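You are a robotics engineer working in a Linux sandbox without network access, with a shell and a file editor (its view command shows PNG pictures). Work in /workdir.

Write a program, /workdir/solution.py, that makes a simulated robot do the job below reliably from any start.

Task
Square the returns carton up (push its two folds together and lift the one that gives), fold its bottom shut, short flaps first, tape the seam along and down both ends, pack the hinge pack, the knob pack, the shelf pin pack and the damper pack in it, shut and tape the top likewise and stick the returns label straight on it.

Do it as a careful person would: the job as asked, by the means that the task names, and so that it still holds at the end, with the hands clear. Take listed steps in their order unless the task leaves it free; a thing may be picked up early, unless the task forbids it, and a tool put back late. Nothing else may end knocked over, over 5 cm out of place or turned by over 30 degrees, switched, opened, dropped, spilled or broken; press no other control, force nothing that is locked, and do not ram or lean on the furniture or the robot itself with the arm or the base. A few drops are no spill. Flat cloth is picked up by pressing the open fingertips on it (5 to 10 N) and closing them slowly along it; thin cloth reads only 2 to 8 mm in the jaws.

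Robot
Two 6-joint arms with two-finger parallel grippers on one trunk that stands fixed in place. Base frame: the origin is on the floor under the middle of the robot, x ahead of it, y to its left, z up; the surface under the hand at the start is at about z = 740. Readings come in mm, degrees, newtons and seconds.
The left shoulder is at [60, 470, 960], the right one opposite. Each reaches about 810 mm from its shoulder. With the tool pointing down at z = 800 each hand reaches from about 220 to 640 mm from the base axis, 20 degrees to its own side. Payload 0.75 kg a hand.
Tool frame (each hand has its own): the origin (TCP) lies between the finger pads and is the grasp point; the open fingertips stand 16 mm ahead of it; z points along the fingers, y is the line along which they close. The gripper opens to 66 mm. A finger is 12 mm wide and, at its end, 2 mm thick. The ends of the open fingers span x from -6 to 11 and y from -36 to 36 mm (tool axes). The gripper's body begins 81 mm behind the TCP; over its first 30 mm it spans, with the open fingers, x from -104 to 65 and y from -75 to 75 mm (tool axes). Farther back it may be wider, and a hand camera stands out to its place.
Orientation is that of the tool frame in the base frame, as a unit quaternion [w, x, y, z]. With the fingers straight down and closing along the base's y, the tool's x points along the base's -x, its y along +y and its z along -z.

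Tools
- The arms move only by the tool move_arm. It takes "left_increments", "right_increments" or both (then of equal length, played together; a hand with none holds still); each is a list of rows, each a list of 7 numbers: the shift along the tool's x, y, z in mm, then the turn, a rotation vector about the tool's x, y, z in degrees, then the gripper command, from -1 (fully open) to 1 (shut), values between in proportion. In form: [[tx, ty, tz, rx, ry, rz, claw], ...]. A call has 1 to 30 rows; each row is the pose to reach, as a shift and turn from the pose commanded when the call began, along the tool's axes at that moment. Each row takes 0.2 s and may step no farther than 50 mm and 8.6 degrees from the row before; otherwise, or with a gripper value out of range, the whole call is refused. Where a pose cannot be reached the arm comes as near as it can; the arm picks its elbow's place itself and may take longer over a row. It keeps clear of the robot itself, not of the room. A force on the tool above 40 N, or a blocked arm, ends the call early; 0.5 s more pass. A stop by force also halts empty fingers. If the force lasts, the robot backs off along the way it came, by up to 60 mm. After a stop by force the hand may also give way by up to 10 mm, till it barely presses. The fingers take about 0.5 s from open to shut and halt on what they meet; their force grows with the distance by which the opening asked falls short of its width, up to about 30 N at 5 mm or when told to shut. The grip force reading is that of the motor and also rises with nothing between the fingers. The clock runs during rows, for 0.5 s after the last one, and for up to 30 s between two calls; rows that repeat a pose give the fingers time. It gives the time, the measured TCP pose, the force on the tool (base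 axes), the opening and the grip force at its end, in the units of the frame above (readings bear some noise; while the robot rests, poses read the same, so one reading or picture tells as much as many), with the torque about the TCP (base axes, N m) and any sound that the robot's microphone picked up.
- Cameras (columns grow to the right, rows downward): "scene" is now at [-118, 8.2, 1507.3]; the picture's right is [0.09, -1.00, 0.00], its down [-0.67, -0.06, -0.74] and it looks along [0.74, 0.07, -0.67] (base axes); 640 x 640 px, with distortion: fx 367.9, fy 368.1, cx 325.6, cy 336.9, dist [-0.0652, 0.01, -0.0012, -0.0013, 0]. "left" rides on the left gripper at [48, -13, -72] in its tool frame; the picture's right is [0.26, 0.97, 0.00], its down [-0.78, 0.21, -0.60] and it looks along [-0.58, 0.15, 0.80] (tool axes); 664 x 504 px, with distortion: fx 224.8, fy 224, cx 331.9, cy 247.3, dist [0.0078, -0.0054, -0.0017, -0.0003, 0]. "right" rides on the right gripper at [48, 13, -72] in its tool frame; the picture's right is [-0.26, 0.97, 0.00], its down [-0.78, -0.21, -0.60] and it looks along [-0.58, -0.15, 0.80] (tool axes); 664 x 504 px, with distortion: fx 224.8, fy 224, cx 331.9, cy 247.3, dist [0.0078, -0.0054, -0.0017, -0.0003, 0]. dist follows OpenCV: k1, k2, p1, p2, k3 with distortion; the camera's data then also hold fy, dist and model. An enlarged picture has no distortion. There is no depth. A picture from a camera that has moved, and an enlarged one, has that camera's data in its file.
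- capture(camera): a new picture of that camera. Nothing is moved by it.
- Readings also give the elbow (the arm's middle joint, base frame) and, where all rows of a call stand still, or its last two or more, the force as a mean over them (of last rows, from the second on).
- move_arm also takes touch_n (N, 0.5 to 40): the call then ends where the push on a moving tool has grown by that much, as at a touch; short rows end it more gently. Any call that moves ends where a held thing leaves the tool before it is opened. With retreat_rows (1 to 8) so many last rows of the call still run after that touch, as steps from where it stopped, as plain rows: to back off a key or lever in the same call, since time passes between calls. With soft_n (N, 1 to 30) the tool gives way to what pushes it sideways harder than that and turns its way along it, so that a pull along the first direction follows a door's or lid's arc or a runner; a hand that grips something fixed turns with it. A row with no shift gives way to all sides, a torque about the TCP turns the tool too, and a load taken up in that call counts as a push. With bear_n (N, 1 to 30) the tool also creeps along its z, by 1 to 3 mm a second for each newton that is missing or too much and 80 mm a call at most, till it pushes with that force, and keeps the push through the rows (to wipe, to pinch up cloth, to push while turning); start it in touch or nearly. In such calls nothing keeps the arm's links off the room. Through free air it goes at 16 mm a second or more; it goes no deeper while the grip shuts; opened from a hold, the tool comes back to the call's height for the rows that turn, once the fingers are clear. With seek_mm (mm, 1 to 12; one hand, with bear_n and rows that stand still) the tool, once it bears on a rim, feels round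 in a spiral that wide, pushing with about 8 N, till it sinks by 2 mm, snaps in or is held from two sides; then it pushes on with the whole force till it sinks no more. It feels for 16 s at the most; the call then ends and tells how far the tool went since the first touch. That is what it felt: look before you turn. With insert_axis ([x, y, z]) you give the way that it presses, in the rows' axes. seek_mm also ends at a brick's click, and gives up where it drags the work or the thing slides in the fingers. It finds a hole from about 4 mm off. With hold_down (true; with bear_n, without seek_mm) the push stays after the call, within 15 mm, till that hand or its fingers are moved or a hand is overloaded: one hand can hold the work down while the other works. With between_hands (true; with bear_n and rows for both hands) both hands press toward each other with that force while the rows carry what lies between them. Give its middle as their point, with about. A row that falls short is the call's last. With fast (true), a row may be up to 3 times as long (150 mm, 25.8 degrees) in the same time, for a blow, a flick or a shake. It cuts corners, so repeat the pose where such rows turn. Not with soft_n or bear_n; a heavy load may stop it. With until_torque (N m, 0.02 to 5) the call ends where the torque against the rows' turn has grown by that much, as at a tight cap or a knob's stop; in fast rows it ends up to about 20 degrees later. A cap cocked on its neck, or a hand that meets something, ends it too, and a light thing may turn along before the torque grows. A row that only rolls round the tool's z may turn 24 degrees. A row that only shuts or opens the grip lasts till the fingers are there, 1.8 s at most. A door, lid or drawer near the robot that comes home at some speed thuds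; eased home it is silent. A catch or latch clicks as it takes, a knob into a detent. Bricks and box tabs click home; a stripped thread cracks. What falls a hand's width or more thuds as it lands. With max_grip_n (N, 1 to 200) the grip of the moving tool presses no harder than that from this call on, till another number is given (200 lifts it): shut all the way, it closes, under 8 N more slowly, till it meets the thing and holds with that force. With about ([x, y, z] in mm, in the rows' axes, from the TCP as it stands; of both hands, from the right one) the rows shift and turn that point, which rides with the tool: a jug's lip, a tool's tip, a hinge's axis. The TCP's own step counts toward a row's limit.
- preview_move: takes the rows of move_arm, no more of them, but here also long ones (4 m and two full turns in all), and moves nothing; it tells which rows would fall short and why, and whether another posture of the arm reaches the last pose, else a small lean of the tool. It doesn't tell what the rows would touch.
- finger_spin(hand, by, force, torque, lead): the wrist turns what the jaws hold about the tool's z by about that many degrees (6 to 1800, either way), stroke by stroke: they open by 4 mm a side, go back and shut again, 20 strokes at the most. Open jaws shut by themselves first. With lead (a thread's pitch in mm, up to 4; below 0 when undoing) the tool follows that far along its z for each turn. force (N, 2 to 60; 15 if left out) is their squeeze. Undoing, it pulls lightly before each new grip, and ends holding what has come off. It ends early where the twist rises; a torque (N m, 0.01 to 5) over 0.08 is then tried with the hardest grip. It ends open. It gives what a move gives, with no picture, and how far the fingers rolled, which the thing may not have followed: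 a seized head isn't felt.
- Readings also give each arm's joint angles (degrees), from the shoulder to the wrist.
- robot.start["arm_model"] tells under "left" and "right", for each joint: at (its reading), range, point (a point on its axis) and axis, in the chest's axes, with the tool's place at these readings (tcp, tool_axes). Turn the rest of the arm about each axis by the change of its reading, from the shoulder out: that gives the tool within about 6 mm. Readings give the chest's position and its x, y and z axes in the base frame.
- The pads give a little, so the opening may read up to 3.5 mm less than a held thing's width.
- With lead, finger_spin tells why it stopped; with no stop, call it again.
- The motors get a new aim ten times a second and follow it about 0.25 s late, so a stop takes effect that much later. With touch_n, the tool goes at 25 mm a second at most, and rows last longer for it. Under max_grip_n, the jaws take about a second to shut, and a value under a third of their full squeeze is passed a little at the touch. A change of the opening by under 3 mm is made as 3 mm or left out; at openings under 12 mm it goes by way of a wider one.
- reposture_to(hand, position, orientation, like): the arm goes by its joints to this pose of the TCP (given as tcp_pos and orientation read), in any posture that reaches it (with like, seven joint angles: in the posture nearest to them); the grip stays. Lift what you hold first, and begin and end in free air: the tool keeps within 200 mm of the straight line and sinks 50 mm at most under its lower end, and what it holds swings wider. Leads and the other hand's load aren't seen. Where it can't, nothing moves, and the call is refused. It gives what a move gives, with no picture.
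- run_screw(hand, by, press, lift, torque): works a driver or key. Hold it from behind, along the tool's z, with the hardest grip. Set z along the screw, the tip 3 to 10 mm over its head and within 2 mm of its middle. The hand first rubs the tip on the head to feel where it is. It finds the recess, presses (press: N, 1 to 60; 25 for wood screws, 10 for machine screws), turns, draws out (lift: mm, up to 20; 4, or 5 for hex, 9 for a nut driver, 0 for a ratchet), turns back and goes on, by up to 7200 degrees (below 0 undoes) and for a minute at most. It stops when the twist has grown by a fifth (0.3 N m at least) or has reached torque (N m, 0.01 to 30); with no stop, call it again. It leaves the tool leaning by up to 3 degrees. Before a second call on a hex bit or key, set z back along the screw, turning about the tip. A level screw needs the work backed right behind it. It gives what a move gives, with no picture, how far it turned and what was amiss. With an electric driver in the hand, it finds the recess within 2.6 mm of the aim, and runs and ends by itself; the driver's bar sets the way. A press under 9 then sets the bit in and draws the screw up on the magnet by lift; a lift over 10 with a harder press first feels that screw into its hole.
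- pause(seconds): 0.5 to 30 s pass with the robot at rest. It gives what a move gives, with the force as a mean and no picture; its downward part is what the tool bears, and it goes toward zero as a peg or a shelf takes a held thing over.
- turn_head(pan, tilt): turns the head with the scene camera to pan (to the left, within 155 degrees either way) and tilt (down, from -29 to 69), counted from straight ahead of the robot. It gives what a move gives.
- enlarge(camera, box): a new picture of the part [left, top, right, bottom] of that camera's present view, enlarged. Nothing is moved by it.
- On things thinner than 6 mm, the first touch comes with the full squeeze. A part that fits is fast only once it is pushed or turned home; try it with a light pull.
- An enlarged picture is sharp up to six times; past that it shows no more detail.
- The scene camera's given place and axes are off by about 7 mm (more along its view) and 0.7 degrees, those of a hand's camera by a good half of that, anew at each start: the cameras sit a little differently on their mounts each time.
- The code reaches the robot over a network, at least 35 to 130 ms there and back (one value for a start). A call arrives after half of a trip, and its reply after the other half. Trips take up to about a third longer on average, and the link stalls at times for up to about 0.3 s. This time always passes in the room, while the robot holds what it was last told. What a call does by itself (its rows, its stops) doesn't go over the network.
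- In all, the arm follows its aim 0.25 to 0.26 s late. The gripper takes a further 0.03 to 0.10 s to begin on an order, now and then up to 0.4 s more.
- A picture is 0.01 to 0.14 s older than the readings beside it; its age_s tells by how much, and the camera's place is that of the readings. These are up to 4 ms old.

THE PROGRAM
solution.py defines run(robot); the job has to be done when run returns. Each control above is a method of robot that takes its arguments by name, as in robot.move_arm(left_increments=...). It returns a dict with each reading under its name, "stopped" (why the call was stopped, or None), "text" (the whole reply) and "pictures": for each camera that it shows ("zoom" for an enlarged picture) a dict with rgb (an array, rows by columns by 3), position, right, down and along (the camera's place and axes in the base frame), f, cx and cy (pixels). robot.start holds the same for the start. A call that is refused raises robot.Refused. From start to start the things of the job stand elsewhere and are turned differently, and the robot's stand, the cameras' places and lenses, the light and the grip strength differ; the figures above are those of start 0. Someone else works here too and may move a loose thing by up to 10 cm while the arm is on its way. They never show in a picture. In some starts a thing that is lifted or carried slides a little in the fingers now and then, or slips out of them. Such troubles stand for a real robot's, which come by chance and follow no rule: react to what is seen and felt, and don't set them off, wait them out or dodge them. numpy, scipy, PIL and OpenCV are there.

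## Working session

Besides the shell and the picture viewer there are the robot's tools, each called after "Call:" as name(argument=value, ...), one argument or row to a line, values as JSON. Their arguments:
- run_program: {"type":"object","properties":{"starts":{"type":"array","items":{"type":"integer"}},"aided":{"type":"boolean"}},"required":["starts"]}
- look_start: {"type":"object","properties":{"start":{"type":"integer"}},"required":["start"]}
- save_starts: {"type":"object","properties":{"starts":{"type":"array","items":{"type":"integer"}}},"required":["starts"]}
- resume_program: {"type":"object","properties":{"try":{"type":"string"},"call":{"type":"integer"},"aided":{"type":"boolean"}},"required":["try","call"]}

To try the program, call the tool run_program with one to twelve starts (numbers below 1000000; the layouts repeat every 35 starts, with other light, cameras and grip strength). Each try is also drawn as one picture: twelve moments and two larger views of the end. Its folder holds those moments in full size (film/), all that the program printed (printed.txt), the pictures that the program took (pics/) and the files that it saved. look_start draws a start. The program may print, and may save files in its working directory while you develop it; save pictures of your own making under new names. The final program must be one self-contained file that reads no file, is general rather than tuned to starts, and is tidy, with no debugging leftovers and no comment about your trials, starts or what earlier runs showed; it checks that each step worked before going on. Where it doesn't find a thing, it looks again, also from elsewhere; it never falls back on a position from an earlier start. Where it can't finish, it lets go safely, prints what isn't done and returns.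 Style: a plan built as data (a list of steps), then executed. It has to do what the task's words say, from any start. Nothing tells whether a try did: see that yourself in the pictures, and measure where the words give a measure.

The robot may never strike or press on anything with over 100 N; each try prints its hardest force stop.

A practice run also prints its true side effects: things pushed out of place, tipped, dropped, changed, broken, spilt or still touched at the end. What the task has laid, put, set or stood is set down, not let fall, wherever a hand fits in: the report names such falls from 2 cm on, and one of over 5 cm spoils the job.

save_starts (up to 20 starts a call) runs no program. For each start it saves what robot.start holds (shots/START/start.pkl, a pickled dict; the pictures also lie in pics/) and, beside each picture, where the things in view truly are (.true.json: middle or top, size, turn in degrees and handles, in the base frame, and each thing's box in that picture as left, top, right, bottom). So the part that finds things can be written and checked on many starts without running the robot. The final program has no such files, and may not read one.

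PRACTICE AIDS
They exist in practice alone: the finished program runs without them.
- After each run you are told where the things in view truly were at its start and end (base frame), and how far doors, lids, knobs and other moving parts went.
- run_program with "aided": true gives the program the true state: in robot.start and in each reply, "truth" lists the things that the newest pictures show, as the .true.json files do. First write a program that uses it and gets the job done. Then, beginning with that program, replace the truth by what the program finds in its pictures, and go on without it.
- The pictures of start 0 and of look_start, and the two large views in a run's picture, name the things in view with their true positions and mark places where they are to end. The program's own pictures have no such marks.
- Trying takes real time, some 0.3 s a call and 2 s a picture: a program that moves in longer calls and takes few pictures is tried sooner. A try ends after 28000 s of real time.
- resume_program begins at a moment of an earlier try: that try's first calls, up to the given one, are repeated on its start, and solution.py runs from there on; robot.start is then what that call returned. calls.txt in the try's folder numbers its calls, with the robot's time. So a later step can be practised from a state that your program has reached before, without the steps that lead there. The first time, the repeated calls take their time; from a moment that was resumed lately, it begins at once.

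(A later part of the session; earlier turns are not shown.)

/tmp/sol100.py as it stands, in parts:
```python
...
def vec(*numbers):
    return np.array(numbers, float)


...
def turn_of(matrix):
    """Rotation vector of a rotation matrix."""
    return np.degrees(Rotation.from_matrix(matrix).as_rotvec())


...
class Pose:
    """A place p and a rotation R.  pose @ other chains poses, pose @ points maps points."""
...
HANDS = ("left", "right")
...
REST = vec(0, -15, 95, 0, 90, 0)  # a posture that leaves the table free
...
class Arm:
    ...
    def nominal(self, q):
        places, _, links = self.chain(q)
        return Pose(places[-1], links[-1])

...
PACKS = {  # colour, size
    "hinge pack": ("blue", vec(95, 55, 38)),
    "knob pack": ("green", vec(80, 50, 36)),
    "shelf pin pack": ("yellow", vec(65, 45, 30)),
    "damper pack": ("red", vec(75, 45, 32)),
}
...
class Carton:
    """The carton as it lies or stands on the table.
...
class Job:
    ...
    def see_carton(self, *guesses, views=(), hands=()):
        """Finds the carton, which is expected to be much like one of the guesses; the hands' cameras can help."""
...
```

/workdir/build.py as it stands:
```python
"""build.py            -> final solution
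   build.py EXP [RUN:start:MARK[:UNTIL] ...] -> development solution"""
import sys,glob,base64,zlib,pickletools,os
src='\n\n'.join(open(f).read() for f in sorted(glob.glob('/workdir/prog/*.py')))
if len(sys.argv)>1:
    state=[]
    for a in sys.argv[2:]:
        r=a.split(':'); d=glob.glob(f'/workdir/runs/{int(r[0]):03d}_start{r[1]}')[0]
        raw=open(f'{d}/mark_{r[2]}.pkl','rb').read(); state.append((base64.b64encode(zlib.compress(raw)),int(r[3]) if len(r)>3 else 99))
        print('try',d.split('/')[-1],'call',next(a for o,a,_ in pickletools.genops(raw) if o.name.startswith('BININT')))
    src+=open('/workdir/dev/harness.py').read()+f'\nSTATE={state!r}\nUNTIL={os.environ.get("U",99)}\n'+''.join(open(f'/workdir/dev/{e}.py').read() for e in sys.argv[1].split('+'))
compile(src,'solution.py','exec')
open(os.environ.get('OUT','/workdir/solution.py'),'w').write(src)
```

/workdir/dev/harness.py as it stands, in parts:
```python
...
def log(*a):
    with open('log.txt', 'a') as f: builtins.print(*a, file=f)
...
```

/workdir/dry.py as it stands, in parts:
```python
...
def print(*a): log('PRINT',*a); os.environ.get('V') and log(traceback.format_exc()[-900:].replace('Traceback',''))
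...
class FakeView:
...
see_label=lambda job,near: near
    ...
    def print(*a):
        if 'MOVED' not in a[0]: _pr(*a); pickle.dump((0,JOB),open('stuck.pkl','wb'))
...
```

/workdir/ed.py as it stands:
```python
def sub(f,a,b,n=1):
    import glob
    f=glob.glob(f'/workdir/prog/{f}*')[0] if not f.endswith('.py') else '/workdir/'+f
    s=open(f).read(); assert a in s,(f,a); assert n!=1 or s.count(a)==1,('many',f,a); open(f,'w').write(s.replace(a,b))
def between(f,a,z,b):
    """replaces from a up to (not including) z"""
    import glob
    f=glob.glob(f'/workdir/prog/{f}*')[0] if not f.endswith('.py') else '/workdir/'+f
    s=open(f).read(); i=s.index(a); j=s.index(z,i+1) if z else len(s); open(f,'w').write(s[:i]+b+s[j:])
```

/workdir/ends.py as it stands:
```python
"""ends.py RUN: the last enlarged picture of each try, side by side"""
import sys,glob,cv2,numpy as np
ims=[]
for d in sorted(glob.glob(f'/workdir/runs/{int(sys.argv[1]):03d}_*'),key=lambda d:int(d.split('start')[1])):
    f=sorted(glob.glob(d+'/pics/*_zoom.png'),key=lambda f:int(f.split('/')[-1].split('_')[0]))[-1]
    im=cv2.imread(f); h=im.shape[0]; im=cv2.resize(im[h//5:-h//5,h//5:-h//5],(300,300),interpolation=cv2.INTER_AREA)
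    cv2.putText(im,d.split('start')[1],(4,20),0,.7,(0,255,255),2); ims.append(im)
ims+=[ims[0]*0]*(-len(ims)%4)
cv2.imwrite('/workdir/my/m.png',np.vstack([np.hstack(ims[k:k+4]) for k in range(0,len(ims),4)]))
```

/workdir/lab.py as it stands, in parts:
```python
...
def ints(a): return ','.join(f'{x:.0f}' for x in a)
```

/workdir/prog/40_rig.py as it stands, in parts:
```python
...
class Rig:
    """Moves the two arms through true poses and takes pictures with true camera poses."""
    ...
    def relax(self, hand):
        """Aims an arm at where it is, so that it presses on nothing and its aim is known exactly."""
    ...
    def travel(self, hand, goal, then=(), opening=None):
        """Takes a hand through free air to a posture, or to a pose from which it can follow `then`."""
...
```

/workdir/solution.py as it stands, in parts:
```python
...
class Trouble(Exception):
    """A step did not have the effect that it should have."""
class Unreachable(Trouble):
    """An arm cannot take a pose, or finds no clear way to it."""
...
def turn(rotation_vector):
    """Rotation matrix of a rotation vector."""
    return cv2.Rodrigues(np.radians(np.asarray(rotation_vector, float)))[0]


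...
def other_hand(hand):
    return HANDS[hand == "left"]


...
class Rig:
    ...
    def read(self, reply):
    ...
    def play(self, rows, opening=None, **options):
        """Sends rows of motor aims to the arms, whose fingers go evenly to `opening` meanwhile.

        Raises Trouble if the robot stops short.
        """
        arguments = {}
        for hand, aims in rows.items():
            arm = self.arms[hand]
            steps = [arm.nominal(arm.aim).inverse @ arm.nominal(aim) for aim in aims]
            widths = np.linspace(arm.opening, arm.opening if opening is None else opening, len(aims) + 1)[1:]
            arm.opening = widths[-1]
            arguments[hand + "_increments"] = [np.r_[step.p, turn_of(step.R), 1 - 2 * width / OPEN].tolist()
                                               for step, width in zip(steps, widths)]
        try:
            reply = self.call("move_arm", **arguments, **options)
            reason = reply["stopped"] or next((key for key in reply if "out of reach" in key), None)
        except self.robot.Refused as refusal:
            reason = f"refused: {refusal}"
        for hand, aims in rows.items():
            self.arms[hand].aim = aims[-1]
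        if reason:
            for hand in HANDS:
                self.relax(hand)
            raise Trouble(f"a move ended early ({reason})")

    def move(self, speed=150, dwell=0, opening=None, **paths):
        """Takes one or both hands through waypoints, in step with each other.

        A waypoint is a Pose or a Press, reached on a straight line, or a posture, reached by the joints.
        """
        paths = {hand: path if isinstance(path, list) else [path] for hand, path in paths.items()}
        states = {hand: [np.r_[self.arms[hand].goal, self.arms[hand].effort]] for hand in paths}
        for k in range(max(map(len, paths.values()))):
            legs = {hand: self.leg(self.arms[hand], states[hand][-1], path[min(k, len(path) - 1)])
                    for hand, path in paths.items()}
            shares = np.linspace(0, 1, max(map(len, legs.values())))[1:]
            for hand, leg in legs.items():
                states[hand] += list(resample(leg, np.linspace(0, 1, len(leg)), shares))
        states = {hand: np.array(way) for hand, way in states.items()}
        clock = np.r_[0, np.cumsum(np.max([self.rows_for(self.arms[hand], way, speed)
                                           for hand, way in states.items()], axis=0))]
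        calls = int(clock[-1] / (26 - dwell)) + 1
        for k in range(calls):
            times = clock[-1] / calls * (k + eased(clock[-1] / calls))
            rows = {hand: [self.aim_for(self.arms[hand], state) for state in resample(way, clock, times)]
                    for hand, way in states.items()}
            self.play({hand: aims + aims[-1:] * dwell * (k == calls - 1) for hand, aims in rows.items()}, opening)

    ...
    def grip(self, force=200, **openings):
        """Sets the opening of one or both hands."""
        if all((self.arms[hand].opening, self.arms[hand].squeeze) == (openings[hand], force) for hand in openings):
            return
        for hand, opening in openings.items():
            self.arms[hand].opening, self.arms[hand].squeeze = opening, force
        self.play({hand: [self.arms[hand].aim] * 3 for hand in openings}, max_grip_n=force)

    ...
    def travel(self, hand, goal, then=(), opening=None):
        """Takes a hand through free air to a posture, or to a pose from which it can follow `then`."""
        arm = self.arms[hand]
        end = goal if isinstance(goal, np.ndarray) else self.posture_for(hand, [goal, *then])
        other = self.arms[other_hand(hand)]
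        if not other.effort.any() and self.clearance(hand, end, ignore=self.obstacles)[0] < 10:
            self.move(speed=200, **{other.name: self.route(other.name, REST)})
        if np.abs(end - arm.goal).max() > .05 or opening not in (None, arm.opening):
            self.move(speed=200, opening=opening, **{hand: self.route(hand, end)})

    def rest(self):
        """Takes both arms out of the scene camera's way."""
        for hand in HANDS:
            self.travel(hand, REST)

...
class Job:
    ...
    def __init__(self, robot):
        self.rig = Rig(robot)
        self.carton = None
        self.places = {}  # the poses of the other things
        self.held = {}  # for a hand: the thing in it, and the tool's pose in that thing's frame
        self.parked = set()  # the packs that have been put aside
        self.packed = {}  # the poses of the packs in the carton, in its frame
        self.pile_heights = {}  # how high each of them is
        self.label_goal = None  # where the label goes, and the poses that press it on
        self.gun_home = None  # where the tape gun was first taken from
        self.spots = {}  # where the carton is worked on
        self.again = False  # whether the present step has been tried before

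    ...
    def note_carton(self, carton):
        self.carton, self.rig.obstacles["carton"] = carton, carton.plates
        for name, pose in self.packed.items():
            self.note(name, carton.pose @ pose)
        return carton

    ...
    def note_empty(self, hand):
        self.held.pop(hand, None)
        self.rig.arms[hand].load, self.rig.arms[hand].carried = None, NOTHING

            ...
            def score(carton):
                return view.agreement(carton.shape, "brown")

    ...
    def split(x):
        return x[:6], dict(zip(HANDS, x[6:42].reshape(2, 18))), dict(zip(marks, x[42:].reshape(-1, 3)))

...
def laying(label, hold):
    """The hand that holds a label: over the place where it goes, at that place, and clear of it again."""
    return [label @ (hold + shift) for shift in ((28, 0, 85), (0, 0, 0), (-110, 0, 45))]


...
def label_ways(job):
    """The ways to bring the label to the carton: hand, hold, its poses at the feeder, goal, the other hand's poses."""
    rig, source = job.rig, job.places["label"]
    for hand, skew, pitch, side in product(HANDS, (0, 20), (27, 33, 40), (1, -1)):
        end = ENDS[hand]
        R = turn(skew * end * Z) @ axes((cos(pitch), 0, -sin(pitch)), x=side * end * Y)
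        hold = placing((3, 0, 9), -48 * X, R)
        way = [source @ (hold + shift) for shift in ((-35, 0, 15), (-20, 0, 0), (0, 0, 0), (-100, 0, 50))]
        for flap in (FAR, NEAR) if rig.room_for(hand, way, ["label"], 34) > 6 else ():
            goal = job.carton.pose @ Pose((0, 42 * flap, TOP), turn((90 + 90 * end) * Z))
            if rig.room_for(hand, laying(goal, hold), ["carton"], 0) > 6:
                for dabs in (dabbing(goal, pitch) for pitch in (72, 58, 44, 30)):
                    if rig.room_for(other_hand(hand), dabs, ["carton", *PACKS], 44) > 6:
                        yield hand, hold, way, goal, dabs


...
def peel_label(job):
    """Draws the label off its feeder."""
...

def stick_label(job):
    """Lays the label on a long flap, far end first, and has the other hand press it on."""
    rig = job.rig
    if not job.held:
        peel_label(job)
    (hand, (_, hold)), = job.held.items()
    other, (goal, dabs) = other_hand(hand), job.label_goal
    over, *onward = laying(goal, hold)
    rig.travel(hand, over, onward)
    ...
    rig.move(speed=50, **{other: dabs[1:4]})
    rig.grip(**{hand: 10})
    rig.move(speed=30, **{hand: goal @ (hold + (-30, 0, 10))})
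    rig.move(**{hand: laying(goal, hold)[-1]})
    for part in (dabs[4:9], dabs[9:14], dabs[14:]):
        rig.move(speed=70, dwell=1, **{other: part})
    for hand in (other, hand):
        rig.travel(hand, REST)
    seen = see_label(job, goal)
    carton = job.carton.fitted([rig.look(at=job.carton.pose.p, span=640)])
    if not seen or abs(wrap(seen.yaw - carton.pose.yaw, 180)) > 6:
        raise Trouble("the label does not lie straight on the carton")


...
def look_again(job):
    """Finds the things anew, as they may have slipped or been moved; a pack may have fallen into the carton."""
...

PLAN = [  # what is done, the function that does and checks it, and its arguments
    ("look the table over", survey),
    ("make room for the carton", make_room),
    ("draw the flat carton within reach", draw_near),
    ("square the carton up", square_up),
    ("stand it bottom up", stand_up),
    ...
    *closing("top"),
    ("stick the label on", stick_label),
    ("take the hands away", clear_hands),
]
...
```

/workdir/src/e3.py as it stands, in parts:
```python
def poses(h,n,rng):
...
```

View /workdir/my/m.png

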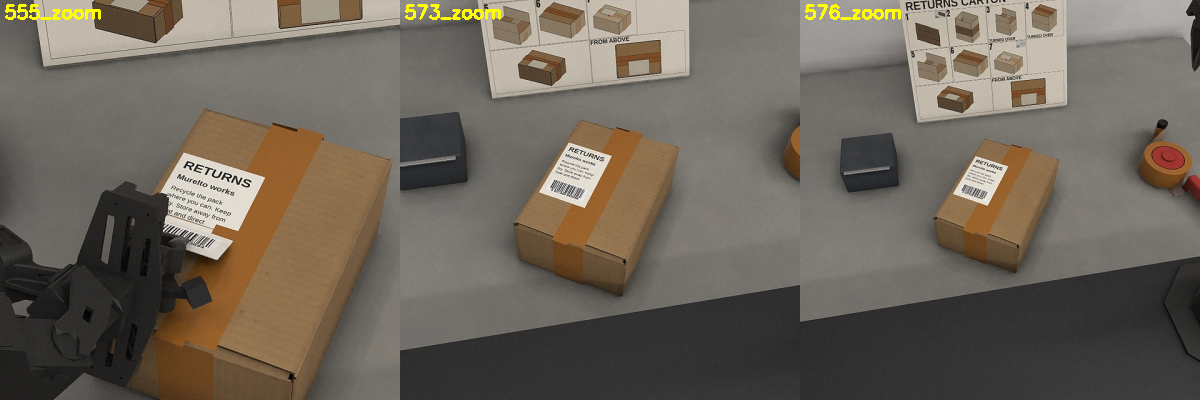

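```bash
cd /workdir && grep -n "^REST\|^LIMITS\|^class Trouble\|^class Unreachable" -A2 solution.py; U=1 python3 build.py p
```

```text
18:class Trouble(Exception):
19-    """A step did not have the effect that it should have."""
20-
--
22:class Unreachable(Trouble):
23-    """An arm cannot take a pose, or finds no clear way to it."""
24-
--
159:LIMITS = np.array([(-175, 175), (-104, 70), (16, 178), (-175, 175), (-105, 126), (-175, 175)], float)
160-LINK_WEIGHTS = [(1, vec(21, 0, 226), 7.7), (2, vec(0, 0, 106), 3.1), (3, vec(0, 0, 51), 4.0),
161-                (4, vec(0, 0, 47), 1.1), (5, vec(-12, 0, -15), 5.9)]
--
164:REST = vec(0, -15, 95, 0, 90, 0)  # a posture that leaves the table free
165-
166-
```

Call:
resume_program(
  try="109_start329",
  call=2,
)

```text
start 329: the program ran to its end; ended at 87 s after 40 calls; force stops 0; side effects: none; picture: runs/110_start329/film.png
truly, at the start (base frame, mm): returns carton middle [400.0, -115.0, 742.0], turned -90.0 degrees; hinge pack middle [270.0, 161.0, 759.0], turned -75.0 degrees; returns carton inside top [355.0, -115.0, 828.0], turned -90.0 degrees; knob pack middle [466.0, 259.0, 758.0], turned 76.0 degrees; shelf pin pack middle [359.0, 46.0, 755.0], turned 170.0 degrees; damper pack middle [374.0, 211.0, 756.0], turned -47.0 degrees; returns label middle [545.0, 130.0, 815.0], turned -90.0 degrees; returns carton left bottom flap middle [310.0, -80.0, 749.0], turned to 0.0 degrees (shut 90.0, open 0.0); returns carton front bottom flap middle [306.0, -115.0, 742.0], turned to 0.0 degrees (shut 90.0, open 0.0); returns carton left wall middle [400.0, -80.0, 749.0], turned to 2.0 degrees (shut 90.0, open 0.0); returns carton back bottom flap middle [306.0, -285.0, 752.0], turned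 to 0.0 degrees (shut 90.0, open 0.0); returns carton back wall middle [400.0, -285.0, 752.0], turned to 178.0 degrees (shut 90.0, open 0.0); returns carton left top flap middle [490.0, -80.0, 749.0], turned to 0.0 degrees (shut 90.0, open 0.0); returns carton front top flap middle [494.0, -115.0, 742.0], turned to 0.0 degrees (shut 90.0, open 0.0); label feeder middle [571.0, 130.0, 777.0], turned -90.0 degrees; returns carton back top flap middle [494.0, -285.0, 752.0], turned to 0.0 degrees (shut 90.0, open 0.0)
truly, at the end (base frame, mm): returns carton middle [400.0, -115.0, 742.0], turned -90.0 degrees; hinge pack middle [270.0, 161.0, 759.0], turned -75.0 degrees; returns carton inside top [355.0, -115.0, 828.0], turned -90.0 degrees; knob pack middle [466.0, 259.0, 758.0], turned 76.0 degrees; shelf pin pack middle [359.0, 46.0, 755.0], turned 170.0 degrees; damper pack middle [374.0, 211.0, 756.0], turned -47.0 degrees; returns label middle [545.0, 130.0, 815.0], turned -90.0 degrees; red tape gun middle [424.0, -576.0, 769.0], turned 10.0 degrees; returns carton right wall middle [400.0, -320.0, 745.0], turned to 2.0 degrees (shut 90.0, open 0.0); returns carton right bottom flap middle [310.0, -320.0, 745.0], turned to -0.0 degrees (shut 90.0, open 0.0); returns carton back wall middle [400.0, -285.0, 752.0], turned to 178.0 degrees (shut 90.0, open 0.0); returns carton back bottom flap middle [306.0, -285.0, 752.0], turned to 0.0 degrees (shut 90.0, open 0.0); returns carton back top flap middle [494.0, -285.0, 752.0], turned to 0.0 degrees (shut 90.0, open 0.0)
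truly, parts that move: returns carton left bottom flap turns from 90 (shut) to 0 (open) degrees: 0 at the start, 0 to 0 on the way, 0 at the end; returns carton front bottom flap turns from 90 (shut) to 0 (open) degrees: 0 at the start, 0 to 0 on the way, 0 at the end; returns carton left wall turns from 90 (shut) to 0 (open) degrees: 2 at the start, 2 to 2 on the way, 2 at the end; returns carton back bottom flap turns from 90 (shut) to 0 (open) degrees: 0 at the start, 0 to 0 on the way, 0 at the end; returns carton back wall turns from 90 (shut) to 0 (open) degrees: 178 at the start, 178 to 178 on the way, 178 at the end; returns carton left top flap turns from 90 (shut) to 0 (open) degrees: 0 at the start, 0 to 0 on the way, 0 at the end; returns carton front top flap turns from 90 (shut) to 0 (open) degrees: 0 at the start, 0 to 0 on the way, 0 at the end; returns carton back top flap turns from 90 (shut) to 0 (open) degrees: 0 at the start, 0 to 0 on the way, 0 at the end
```

```bash
cd /workdir && cat > dev/r329.py <<'E'
def experiment(job, rig):
    SPY.n = 511
    rig.right.opening = 44; rig.left.opening = 10
    for h in HANDS: rig.relax(h)
    job.packed = {n: Pose((0, 0, -30)) for n in PACKS}
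    job.see_carton(Carton(job.spots['taping'], 92, vec(90, 90, 90, 90), 90))
    _p = Rig.play
    def play(s, rows, *a, **k):
        for h, aims in rows.items():
            log(h, 'from', ints(s.arms[h].aim)); [log('   ', i + 1, ints(q)) for i, q in enumerate(aims)]
            P = s.arms[h].nominal(s.arms[h].aim); steps = [P.inverse @ s.arms[h].nominal(q) for q in aims]
            log(SPY.robot.preview_move(**{h + '_increments': [np.r_[t.p, turn_of(t.R), .7].tolist() for t in steps]})['text'][:500]); SPY.n += 1
        try: _p(s, rows, *a, **k)
        finally: log('now', s.readings['left_joint angles'])
    Rig.play = play
    try: rig.travel('left', REST)
    except Trouble as t: log(t)
E
R=$(ls -d runs/*_start329 | tail -1); echo $R; python3 build.py p+r329 $(echo $R | sed 's/runs.\([0-9]*\)_.*/\1/'):329:1
```

```text
runs/110_start329
try 110_start329 call 40
```

Call:
resume_program(
  try="109_start329",
  call=511,
)

```text
start 329: the program ran to its end; ended at 1169 s after 19 calls; force stops 0; side effects: none; picture: runs/111_start329/film.png
truly, at the start (base frame, mm): returns carton middle [400.0, -115.0, 742.0], turned -90.0 degrees; hinge pack middle [270.0, 161.0, 759.0], turned -75.0 degrees; returns carton inside top [355.0, -115.0, 828.0], turned -90.0 degrees; knob pack middle [466.0, 259.0, 758.0], turned 76.0 degrees; shelf pin pack middle [359.0, 46.0, 755.0], turned 170.0 degrees; damper pack middle [374.0, 211.0, 756.0], turned -47.0 degrees; returns label middle [545.0, 130.0, 815.0], turned -90.0 degrees; returns carton left bottom flap middle [310.0, -80.0, 749.0], turned to 0.0 degrees (shut 90.0, open 0.0); returns carton front bottom flap middle [306.0, -115.0, 742.0], turned to 0.0 degrees (shut 90.0, open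 0.0); returns carton left wall middle [400.0, -80.0, 749.0], turned to 2.0 degrees (shut 90.0, open 0.0); returns carton back bottom flap middle [306.0, -285.0, 752.0], turned to 0.0 degrees (shut 90.0, open 0.0); returns carton back wall middle [400.0, -285.0, 752.0], turned to 178.0 degrees (shut 90.0, open 0.0); returns carton left top flap middle [490.0, -80.0, 749.0], turned to 0.0 degrees (shut 90.0, open 0.0); returns carton front top flap middle [494.0, -115.0, 742.0], turned to 0.0 degrees (shut 90.0, open 0.0); label feeder middle [571.0, 130.0, 777.0], turned -90.0 degrees; returns carton back top flap middle [494.0, -285.0, 752.0], turned to 0.0 degrees (shut 90.0, open 0.0)
truly, at the end (base frame, mm): returns carton middle [441.0, -73.0, 792.0], turned -34.0 degrees; returns label middle [419.0, -111.0, 845.0], turned -123.0 degrees; red tape gun middle [419.0, -576.0, 769.0], turned 10.0 degrees; returns carton back top flap middle [373.0, -184.0, 843.0], turned to 90.1 degrees (shut 90.0, open 0.0); returns carton right top flap middle [459.0, -192.0, 839.0], turned to 90.0 degrees (shut 90.0, open 0.0); returns carton back wall middle [348.0, -220.0, 792.0], turned to 92.3 degrees (shut 90.0, open 0.0); returns carton right wall middle [495.0, -215.0, 792.0], turned to 87.7 degrees (shut 90.0, open 0.0)
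truly, parts that move: returns carton left bottom flap turns from 90 (shut) to 0 (open) degrees: 0 at the start, 0 to 103.4 on the way, 89.7 at the end; returns carton front bottom flap turns from 90 (shut) to 0 (open) degrees: 0 at the start, -1.5 to 90.3 on the way, 90 at the end; returns carton left wall turns from 90 (shut) to 0 (open) degrees: 2 at the start, 2 to 117 on the way, 87.7 at the end; returns carton back bottom flap turns from 90 (shut) to 0 (open) degrees: 0 at the start, -1.5 to 90.3 on the way, 90 at the end; returns carton back wall turns from 90 (shut) to 0 (open) degrees: 178 at the start, 63 to 178 on the way, 92.3 at the end; returns carton left top flap turns from 90 (shut) to 0 (open) degrees: 0 at the start, 0 to 104.6 on the way, 90 at the end; returns carton front top flap turns from 90 (shut) to 0 (open) degrees: 0 at the start, -2.3 to 90.3 on the way, 90.3 at the end; returns carton back top flap turns from 90 (shut) to 0 (open) degrees: 0 at the start, -7.9 to 90.3 on the way, 90.1 at the end
```

```bash
cd /workdir && cat $(ls -d runs/*_start329 | tail -1)/log.txt | grep -v "File \|~~\|\^\^" | cut -c1-400 | head -60; cp old/solution_109.py solution.py
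```

```text
  #528 carton (394,-143,-35) c93 [90,90,90,90] None
left from -6,-7,146,64,73,-140
    1 -6,-7,144,62,74,-135
    2 -5,-8,140,57,75,-125
    3 -5,-9,137,53,76,-116
    4 -4,-9,133,49,77,-107
    5 -4,-10,130,45,78,-98
    6 -4,-10,127,41,79,-90
    7 -3,-11,124,38,80,-82
    8 -3,-11,121,34,81,-75
    9 -3,-12,119,31,82,-67
    10 -2,-12,116,28,83,-60
    11 -2,-13,114,24,84,-53
    12 -2,-13,111,21,84,-47
    13 -2,-14,109,18,85,-40
    14 -1,-14,107,15,86,-34
    15 -1,-14,104,13,87,-28
    16 -1,-15,102,10,87,-22
    17 -1,-15,100,7,88,-16
    18 -0,-16,98,5,89,-10
    19 -0,-16,96,2,90,-4
    20 0,-16,95,1,90,-1
    21 0,-16,94,-0,90,0
every row is in reach
now [-0.2, -15.1, 0.0, 95.1, 0.1, 90.0, -0.5]
```

```bash
cd /workdir && sed -n '/    def see_carton/,/^def /p' solution.py | head -50; grep -n "    def agreement" -A16 solution.py; grep -n "    def mask\|    def shows" -A12 solution.py | head -50; grep -n '^COLOURS' -A14 solution.py; sed -i 's/job.see_carton(Carton(job.spots\[.taping.\], 92, vec(90, 90, 90, 90), 90))/job.note_carton(Carton(Pose((394, -143, 792), turn(-35 * Z)), 92, vec(90, 90, 90, 90), 90))/' dev/r329.py; python3 build.py p+r329 110:329:1
```

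```text
    def see_carton(self, *guesses, views=(), hands=()):
        """Finds the carton, which is expected to be much like one of the guesses; the hands' cameras can help."""
        guesses = guesses or (self.carton,)
        for view in chain(views, self.views(guesses[0].pose.p, 640)):
            def score(carton):
                return view.agreement(carton.shape, "brown")

            best = max((guess.fitted([view]) for guess in guesses), key=score)
            if score(best) < .92:
                elsewhere = filter(None, (guess.sought(view) for guess in guesses))
                best = max([best] + [guess.fitted([view]) for guess in elsewhere], key=score)
            if score(best) > .85:
                return self.note_carton(best.fitted([view, *map(self.rig.look, hands)]))
        raise Trouble("the carton is not to be seen as it should be")

    def check_carton(self):
        """Makes sure that the carton is still where it was last seen."""
        if self.rig.look(at=self.carton.pose.p, span=640).agreement(self.carton.shape, "brown") < .75:
            raise Trouble("the carton has been moved")


def survey(job):
444:    def agreement(self, shape, colour):
445-        """From 0 to 1: how well a shape covers the patch of its colour, as far as the arms don't hide it."""
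446-        inside = self.silhouette(shape)
447-        reach = int(np.sqrt(inside.sum()) / 4) + 1
448-        around = (cv2.dilate(inside.astype(np.uint8), np.ones((reach, reach))) > 0) & (self.mask("dark") < .5)
449-        seen = self.mask(colour) > .5
450-        return (inside & seen).sum() / max(((inside | seen) & around).sum(), inside.sum() / 2, 1)
451-
452-    def shows(self, colour, points):
453-        """For each point, whether the picture has this colour there."""
454-        return self.sample(self.mask(colour), self.pixels(points)) > .5
455-
456-    def blobs(self, colour, convex=False):
457-        """Patches of a colour with their holes filled, the largest first."""
458-        found = cv2.morphologyEx((self.mask(colour) > .5).astype(np.uint8), cv2.MORPH_CLOSE, np.ones((3, 3)))
459-        outlines = cv2.findContours(found, cv2.RETR_EXTERNAL, cv2.CHAIN_APPROX_SIMPLE)[0]
460-        outlines = sorted(map(cv2.convexHull, outlines) if convex else outlines, key=cv2.contourArea, reverse=True)
349:    def mask(self, colour):
350-        """From 0 to 1 for each pixel: how far it has this colour."""
351-        if colour not in self.masks:
352-            if colour == "dark":
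353-                found = (self.value < .27) & (self.saturation < .3) | (self.value < .1)
354-            elif colour == "white":
355-                table = self.pixels([(x, y, TABLE) for x in range(280, 620, 15) for y in range(-600, 330, 15)])
356-                value = self.sample(self.value * (self.saturation < .15), table)
357-                found = (self.saturation < .2) & (self.value > 1.2 * np.median(np.r_[value[value > .28], .5]))
358-                found = binary_fill_holes(found)
359-            else:
360-                first, last, pale, deep = COLOURS[colour]
361-                found = (((self.hue - first) % 360 < last - first) & (self.value > .1)
--
452:    def shows(self, colour, points):
453-        """For each point, whether the picture has this colour there."""
454-        return self.sample(self.mask(colour), self.pixels(points)) > .5
455-
456-    def blobs(self, colour, convex=False):
457-        """Patches of a colour with their holes filled, the largest first."""
458-        found = cv2.morphologyEx((self.mask(colour) > .5).astype(np.uint8), cv2.MORPH_CLOSE, np.ones((3, 3)))
459-        outlines = cv2.findContours(found, cv2.RETR_EXTERNAL, cv2.CHAIN_APPROX_SIMPLE)[0]
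460-        outlines = sorted(map(cv2.convexHull, outlines) if convex else outlines, key=cv2.contourArea, reverse=True)
461-        return [cv2.drawContours(np.zeros_like(found), [outline], 0, 1, -1) > 0
462-                for outline in outlines[:12] if cv2.contourArea(outline) > 60]
463-
464-
321:COLOURS = {  # hue from, hue to, saturation from, saturation to; after white balance
322-    "card": (24, 38, .23, .6), "tape": (22, 35, .57, 1), "brown": (20, 38, .23, 1), "warm": (-12, 36, .36, 1),
323-    "yellow": (37, 50, .4, 1), "red": (-12, 14, .36, 1), "green": (115, 150, .22, 1), "blue": (205, 226, .32, 1),
324-}
325-
326-
327-class View:
328-    """A picture with its camera.  Shapes are lists of convex solids, each an array of corners."""
329-
330-    def __init__(self, picture, balance=None):
331-        frame = np.column_stack([picture["right"], picture["down"], picture["along"]])
332-        self.told = self.pose = Pose(picture["position"], Rotation.from_matrix(frame).as_matrix())
333-        self.lens = np.array([[picture["f"], 0, picture["cx"]],
334-                              [0, picture.get("fy", picture["f"]), picture["cy"]], [0, 0, 1]])
335-        self.distortion = np.array(picture.get("dist", np.zeros(5)), float)
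try 110_start329 call 40
```

Call:
resume_program(
  try="109_start329",
  call=511,
)

```text
start 329: the program ran to its end; ended at 1139 s after 4 calls; force stops 0; side effects: none; picture: runs/112_start329/film.png
truly, at the start (base frame, mm): returns carton middle [400.0, -115.0, 742.0], turned -90.0 degrees; hinge pack middle [270.0, 161.0, 759.0], turned -75.0 degrees; returns carton inside top [355.0, -115.0, 828.0], turned -90.0 degrees; knob pack middle [466.0, 259.0, 758.0], turned 76.0 degrees; shelf pin pack middle [359.0, 46.0, 755.0], turned 170.0 degrees; damper pack middle [374.0, 211.0, 756.0], turned -47.0 degrees; returns label middle [545.0, 130.0, 815.0], turned -90.0 degrees; returns carton left bottom flap middle [310.0, -80.0, 749.0], turned to 0.0 degrees (shut 90.0, open 0.0); returns carton front bottom flap middle [306.0, -115.0, 742.0], turned to 0.0 degrees (shut 90.0, open 0.0); returns carton left wall middle [400.0, -80.0, 749.0], turned to 2.0 degrees (shut 90.0, open 0.0); returns carton back bottom flap middle [306.0, -285.0, 752.0], turned to 0.0 degrees (shut 90.0, open 0.0); returns carton back wall middle [400.0, -285.0, 752.0], turned to 178.0 degrees (shut 90.0, open 0.0); returns carton left top flap middle [490.0, -80.0, 749.0], turned to 0.0 degrees (shut 90.0, open 0.0); returns carton front top flap middle [494.0, -115.0, 742.0], turned to 0.0 degrees (shut 90.0, open 0.0); label feeder middle [571.0, 130.0, 777.0], turned -90.0 degrees; returns carton back top flap middle [494.0, -285.0, 752.0], turned to 0.0 degrees (shut 90.0, open 0.0)
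truly, at the end (base frame, mm): returns carton middle [441.0, -73.0, 792.0], turned -34.0 degrees; returns label middle [419.0, -111.0, 845.0], turned -123.0 degrees; red tape gun middle [419.0, -576.0, 769.0], turned 10.0 degrees; returns carton back top flap middle [373.0, -184.0, 843.0], turned to 90.1 degrees (shut 90.0, open 0.0); returns carton right top flap middle [459.0, -192.0, 839.0], turned to 90.0 degrees (shut 90.0, open 0.0); returns carton back wall middle [348.0, -220.0, 792.0], turned to 92.3 degrees (shut 90.0, open 0.0); returns carton right wall middle [495.0, -215.0, 792.0], turned to 87.7 degrees (shut 90.0, open 0.0)
truly, parts that move: returns carton left bottom flap turns from 90 (shut) to 0 (open) degrees: 0 at the start, 0 to 0 on the way, 0 at the end; returns carton front bottom flap turns from 90 (shut) to 0 (open) degrees: 0 at the start, 0 to 0 on the way, 0 at the end; returns carton left wall turns from 90 (shut) to 0 (open) degrees: 2 at the start, 2 to 87.7 on the way, 87.7 at the end; returns carton back bottom flap turns from 90 (shut) to 0 (open) degrees: 0 at the start, 0 to 0 on the way, 0 at the end; returns carton back wall turns from 90 (shut) to 0 (open) degrees: 178 at the start, 92.3 to 178 on the way, 92.3 at the end; returns carton left top flap turns from 90 (shut) to 0 (open) degrees: 0 at the start, 0 to 90 on the way, 90 at the end; returns carton front top flap turns from 90 (shut) to 0 (open) degrees: 0 at the start, 0 to 90.3 on the way, 90.3 at the end; returns carton back top flap turns from 90 (shut) to 0 (open) degrees: 0 at the start, 0 to 90.1 on the way, 90.1 at the end
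```

```bash
cd /workdir && cat $(ls -d runs/*_start329 | tail -1)/log.txt | grep -v "File \|~~\|\^\^" | cut -c1-400 | head -60; cp old/solution_109.py solution.py
```

```text
left from 78,25,110,79,-40,39
    1 75,23,109,76,-35,38
    2 70,21,108,71,-28,35
    3 66,18,107,66,-19,33
    4 61,16,106,62,-11,30
    5 56,13,105,57,-3,28
    6 51,10,104,52,5,25
    7 46,8,103,47,12,23
    8 42,6,102,43,19,21
    9 38,4,102,39,26,19
    10 35,2,101,35,32,17
    11 31,0,100,32,38,15
    12 28,-2,100,28,44,14
    13 25,-3,99,25,49,12
    14 21,-5,98,22,54,11
    15 18,-6,98,19,59,9
    16 16,-8,97,16,64,8
    17 13,-9,97,13,68,6
    18 10,-11,96,10,73,5
    19 7,-12,96,8,78,4
    20 5,-14,95,5,82,2
    21 2,-15,95,2,87,1
    22 1,-16,94,1,89,0
    23 -0,-16,94,-0,90,-0
every row is in reach
now [0.1, -15.4, 0.0, 95.1, 0.1, 90.2, -0.3]
```

```bash
cd /workdir && grep -n "Unreachable" prog/*.py | grep -v raise; grep -n "label_goal\|stick_label" dry.py prog/*.py | cut -c1-150; python3 - <<'E'
from ed import *
import glob
def F(t): return [f for f in glob.glob('/workdir/prog/*.py') if t in open(f).read()][0].split('/')[-1][:-3]
f=F('def play(')
between(f,'''        try:
            reply = self.call("move_arm"''','    def move(','''        try:
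            reply = self.call("move_arm", **arguments, **options)
        except self.robot.Refused as refusal:
            reply = {"stopped": f"refused: {refusal}"}
        if reply["stopped"]:
            for hand in HANDS:
                self.relax(hand)
            raise Trouble(f"a move ended early ({reply['stopped']})")
        if any("out of reach" in key for key in reply):
            for hand in rows:
                self.relax(hand)
            raise Unreachable("an arm fell short of its pose")
        for hand, aims in rows.items():
            self.arms[hand].aim = aims[-1]

''')
sub(f,'''            self.move(speed=200, **{other.name: self.route(other.name, REST)})
        if np.abs(end - arm.goal).max() > .05 or opening not in (None, arm.opening):
            self.move(speed=200, opening=opening, **{hand: self.route(hand, end)})
''','''            self.follow_route(other.name, REST)
        if np.abs(end - arm.goal).max() > .05 or opening not in (None, arm.opening):
            self.follow_route(hand, end, opening)

    def follow_route(self, hand, end, opening=None):
        """Takes an arm along a clear route; if it falls short on the way, it goes on more slowly from there."""
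        route = self.route(hand, end)
        try:
            self.move(speed=200, opening=opening, **{hand: route})
        except Unreachable as trouble:
            print(f"{trouble}; going on")
            self.move(speed=100, opening=opening, **{hand: self.route(hand, end)})
''')
f=F('def stick_label(')
sub(f,'''    """The ways to bring the label to the carton: hand, hold, its poses at the feeder, goal, the other hand's poses."""''',
'''    """The ways to stick the label on: a hand, its hold and poses at the feeder; the goal; the other hand, its poses."""''')
sub(f,'yield hand, hold, way, goal, dabs','yield hand, hold, way, goal, other_hand(hand), dabs')
s=open(glob.glob(f'/workdir/prog/{f}*')[0]).read(); print(repr(s[s.index('if not seen or abs(wrap'):]))
between(f,'def stick_label(','    seen = see_label(job, goal)\n','''def pin_label(job):
    """Presses the free hand's fingertips on the label's far end."""
    _, hand, dabs = job.label_goal
    job.rig.travel(hand, dabs[0], dabs[1:], opening=44)
    job.rig.move(speed=50, **{hand: dabs[1:4]})


def lay_label(job):
    """Lays the label on a long flap, far end first, and lets it go once the other hand has pinned it."""
    rig = job.rig
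    if not job.held:
        if job.label_goal and see_label(job, job.label_goal[0]):
            return
        peel_label(job)
    (hand, (_, hold)), = job.held.items()
    goal = job.label_goal[0]
    over, *onward = laying(goal, hold)
    rig.travel(hand, over, onward)
    rig.move(speed=60, **{hand: goal @ hold + 10 * Z})
    seen = see_label(job, goal + 2 * Z)
    job.note_empty(hand)
    if not seen:
        raise Trouble("the label is not in the fingers")
    hold = seen.inverse @ (goal + 2 * Z) @ hold
    rig.move(speed=40, **{hand: [goal @ hold + 10 * Z, goal @ hold + 4 * Z]})
    pin_label(job)
    rig.grip(**{hand: 10})
    rig.move(speed=30, **{hand: goal @ (hold + (-30, 0, 10))})
    rig.move(**{hand: laying(goal, hold)[-1]})


def press_label(job):
    """Presses the label on from its far end to its near end, and sees that it lies straight."""
    rig, (goal, hand, dabs) = job.rig, job.label_goal
    if not rig.arms[hand].effort.any():
        pin_label(job)
    for part in (dabs[4:9], dabs[9:14], dabs[14:]):
        rig.move(speed=70, dwell=1, **{hand: part})
    rig.travel(hand, REST)
    rig.rest()
''')
sub(F('PLAN = ['),'''    ("stick the label on", stick_label),
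''','''    ("lay the label on the top", lay_label),
    ("press the label on", press_label),
''')
sub(F('self.label_goal = None'),'# where the label goes, and the poses that press it on','# where the label goes, and the hand and the poses that press it on')
sub(F('def see_carton('),'''            if score(best) > .85:
''','''            if score(best) > (.75 if self.label_goal else .85):  # the label covers some of it
''')
E
python3 build.py && awk 'length>120' solution.py; python3 -m pyflakes solution.py 2>&1 | head
cat > dev/r329b.py <<'E'
_exp = experiment
def experiment(job, rig):
    SPY.n = 511
    rig.right.opening = 44; rig.left.opening = 10
    for h in HANDS: rig.relax(h)
    job.packed = {n: Pose((0, 0, -30)) for n in PACKS}
    job.note_carton(Carton(Pose((394, -143, 792), turn(-35 * Z)), 92, vec(90, 90, 90, 90), 90))
    hand, hold, way, *job.label_goal = next(label_ways(job)); log(hand, job.label_goal[0].p)
    _call = Rig.call; once = []
    def call(s, control, **k):   # makes the first move fall short in row 6
        if control == 'move_arm' and not once:
            once.append(1); r = _call(s, control, left_increments=k['left_increments'][:5]); return {**r, 'left hand out of reach': 1}
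        return _call(s, control, **k)
    Rig.call = call
    rig.travel('left', REST); log('at', rig.left.joints)
    look_again(job)
    job.step = [t for t, *_ in PLAN].index('lay the label on the top')
    _exp(job, rig)
E
python3 build.py p+r329b 110:329:1
```

```text
prog/00_geometry.py:22:class Unreachable(Trouble):
prog/40_rig.py:189:            except Unreachable:
prog/40_rig.py:200:        except Unreachable:
prog/90_plan.py:15:                with suppress(Unreachable):
prog/50_job.py:23:        self.label_goal = None  # where the label goes, and the poses that press it on
prog/80_tape.py:285:    hand, hold, way, *job.label_goal = next(label_ways(job))
prog/80_tape.py:297:def stick_label(job):
prog/80_tape.py:303:    other, (goal, dabs) = other_hand(hand), job.label_goal
prog/90_plan.py:68:    ("stick the label on", stick_label),
'if not seen or abs(wrap(seen.yaw - carton.pose.yaw, 180)) > 6:\n        raise Trouble("the label does not lie straight on the carton")\n'
python3.13: No module named pyflakes
try 110_start329 call 40
```

Call:
resume_program(
  try="109_start329",
  call=511,
)

```text
start 329: the program ran to its end; ended at 1169 s after 18 calls; force stops 0; side effects: none; picture: runs/113_start329/film.png
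truly, at the start (base frame, mm): returns carton middle [400.0, -115.0, 742.0], turned -90.0 degrees; hinge pack middle [270.0, 161.0, 759.0], turned -75.0 degrees; returns carton inside top [355.0, -115.0, 828.0], turned -90.0 degrees; knob pack middle [466.0, 259.0, 758.0], turned 76.0 degrees; shelf pin pack middle [359.0, 46.0, 755.0], turned 170.0 degrees; damper pack middle [374.0, 211.0, 756.0], turned -47.0 degrees; returns label middle [545.0, 130.0, 815.0], turned -90.0 degrees; returns carton left bottom flap middle [310.0, -80.0, 749.0], turned to 0.0 degrees (shut 90.0, open 0.0); returns carton front bottom flap middle [306.0, -115.0, 742.0], turned to 0.0 degrees (shut 90.0, open 0.0); returns carton left wall middle [400.0, -80.0, 749.0], turned to 2.0 degrees (shut 90.0, open 0.0); returns carton back bottom flap middle [306.0, -285.0, 752.0], turned to 0.0 degrees (shut 90.0, open 0.0); returns carton back wall middle [400.0, -285.0, 752.0], turned to 178.0 degrees (shut 90.0, open 0.0); returns carton left top flap middle [490.0, -80.0, 749.0], turned to 0.0 degrees (shut 90.0, open 0.0); returns carton front top flap middle [494.0, -115.0, 742.0], turned to 0.0 degrees (shut 90.0, open 0.0); label feeder middle [571.0, 130.0, 777.0], turned -90.0 degrees; returns carton back top flap middle [494.0, -285.0, 752.0], turned to 0.0 degrees (shut 90.0, open 0.0)
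truly, at the end (base frame, mm): returns carton middle [441.0, -73.0, 792.0], turned -34.0 degrees; returns label middle [419.0, -111.0, 845.0], turned -123.0 degrees; red tape gun middle [419.0, -576.0, 769.0], turned 10.0 degrees; returns carton back top flap middle [373.0, -184.0, 843.0], turned to 90.1 degrees (shut 90.0, open 0.0); returns carton right top flap middle [459.0, -192.0, 839.0], turned to 90.0 degrees (shut 90.0, open 0.0); returns carton back wall middle [349.0, -220.0, 792.0], turned to 92.3 degrees (shut 90.0, open 0.0); returns carton right wall middle [495.0, -215.0, 792.0], turned to 87.7 degrees (shut 90.0, open 0.0)
truly, parts that move: returns carton left bottom flap turns from 90 (shut) to 0 (open) degrees: 0 at the start, 0 to 89.7 on the way, 89.7 at the end; returns carton front bottom flap turns from 90 (shut) to 0 (open) degrees: 0 at the start, 0 to 0 on the way, 0 at the end; returns carton left wall turns from 90 (shut) to 0 (open) degrees: 2 at the start, 2 to 87.7 on the way, 87.7 at the end; returns carton back bottom flap turns from 90 (shut) to 0 (open) degrees: 0 at the start, 0 to 0 on the way, 0 at the end; returns carton back wall turns from 90 (shut) to 0 (open) degrees: 178 at the start, 92.3 to 178 on the way, 92.3 at the end; returns carton left top flap turns from 90 (shut) to 0 (open) degrees: 0 at the start, 0 to 90 on the way, 90 at the end; returns carton front top flap turns from 90 (shut) to 0 (open) degrees: 0 at the start, 0 to 90.3 on the way, 90.3 at the end; returns carton back top flap turns from 90 (shut) to 0 (open) degrees: 0 at the start, 0 to 90.1 on the way, 90.1 at the end
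an arm fell short of its pose; going on
```

```bash
cd /workdir && cat $(ls -d runs/*_start329 | tail -1)/log.txt | grep -v "File \|~~\|\^\^" | cut -c1-200 | head -30; python3 build.py; python3 ends.py 109
```

```text
left [ 418.1 -108.6  847.4]
PRINT an arm fell short of its pose; going on
at [ -0.2 -15.1  94.8   0.3  90.   -0.1]
  #517 carton (394,-144,-34) c92 [84,86,85,86] None
  #518 tape gun (568,-596,10) None
-24 lay the label on the top #518 t1142
  #519 label err(-0.3,-0.9,1.9) true None
-25 press the label on #519 t1142
  #526 label err(-0.3,-0.9,1.9) true None
-26 take the hands away #527 t1167
END #529 t1169
```

View /workdir/my/m.png

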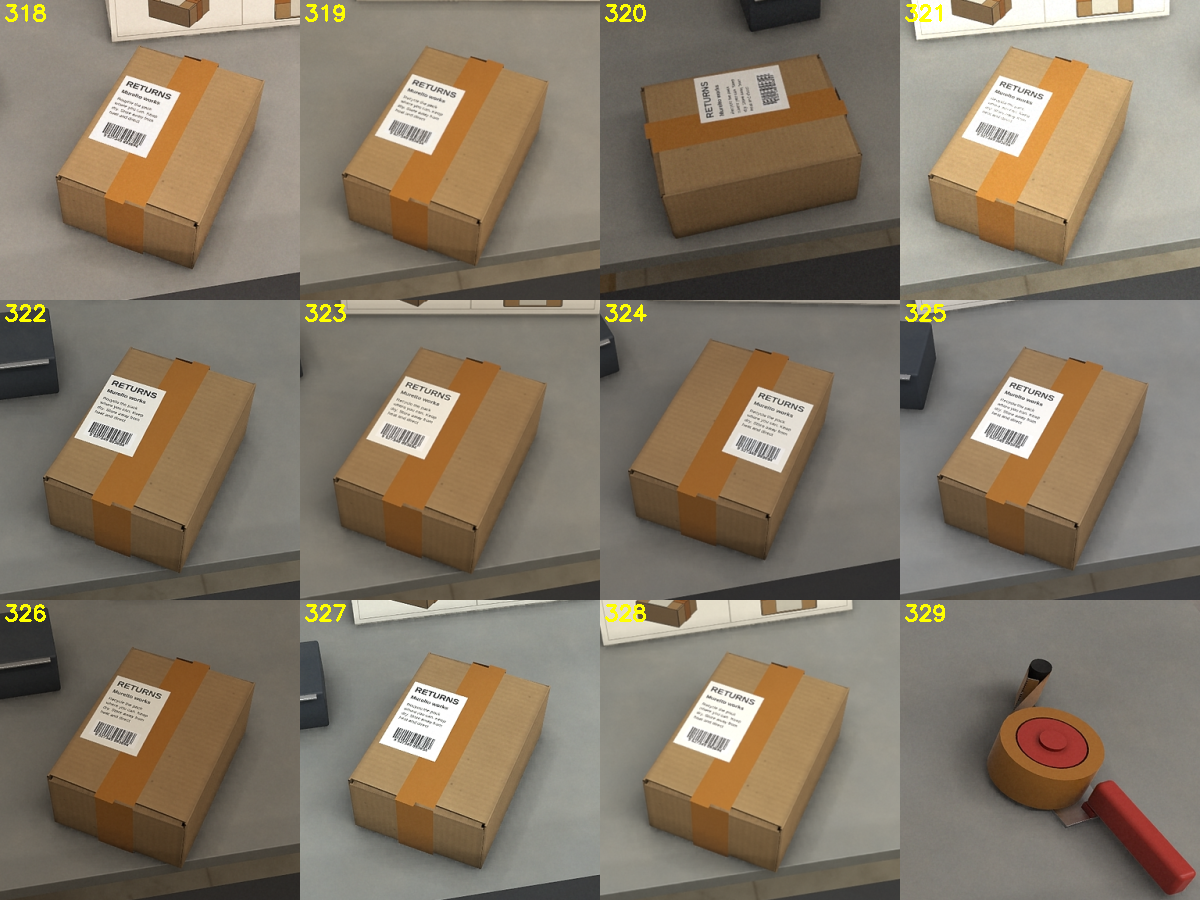

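```bash
cd /workdir && python3 hidden.py 109; (timeout 560 python3 dry.py all 2>&1 | grep -v "!!" | cut -c1-100 | awk '/END/{n++; next} {print} END{print n " layouts reach END"}' | tail -12); python3 build.py && rm -rf old/prog_114 && cp -r prog old/prog_114 && cp solution.py old/solution_114.py && awk 'length>120' solution.py | wc -l; grep -c "harness\|SPY" solution.py
```

```text
35 layouts reach END
0
0
```

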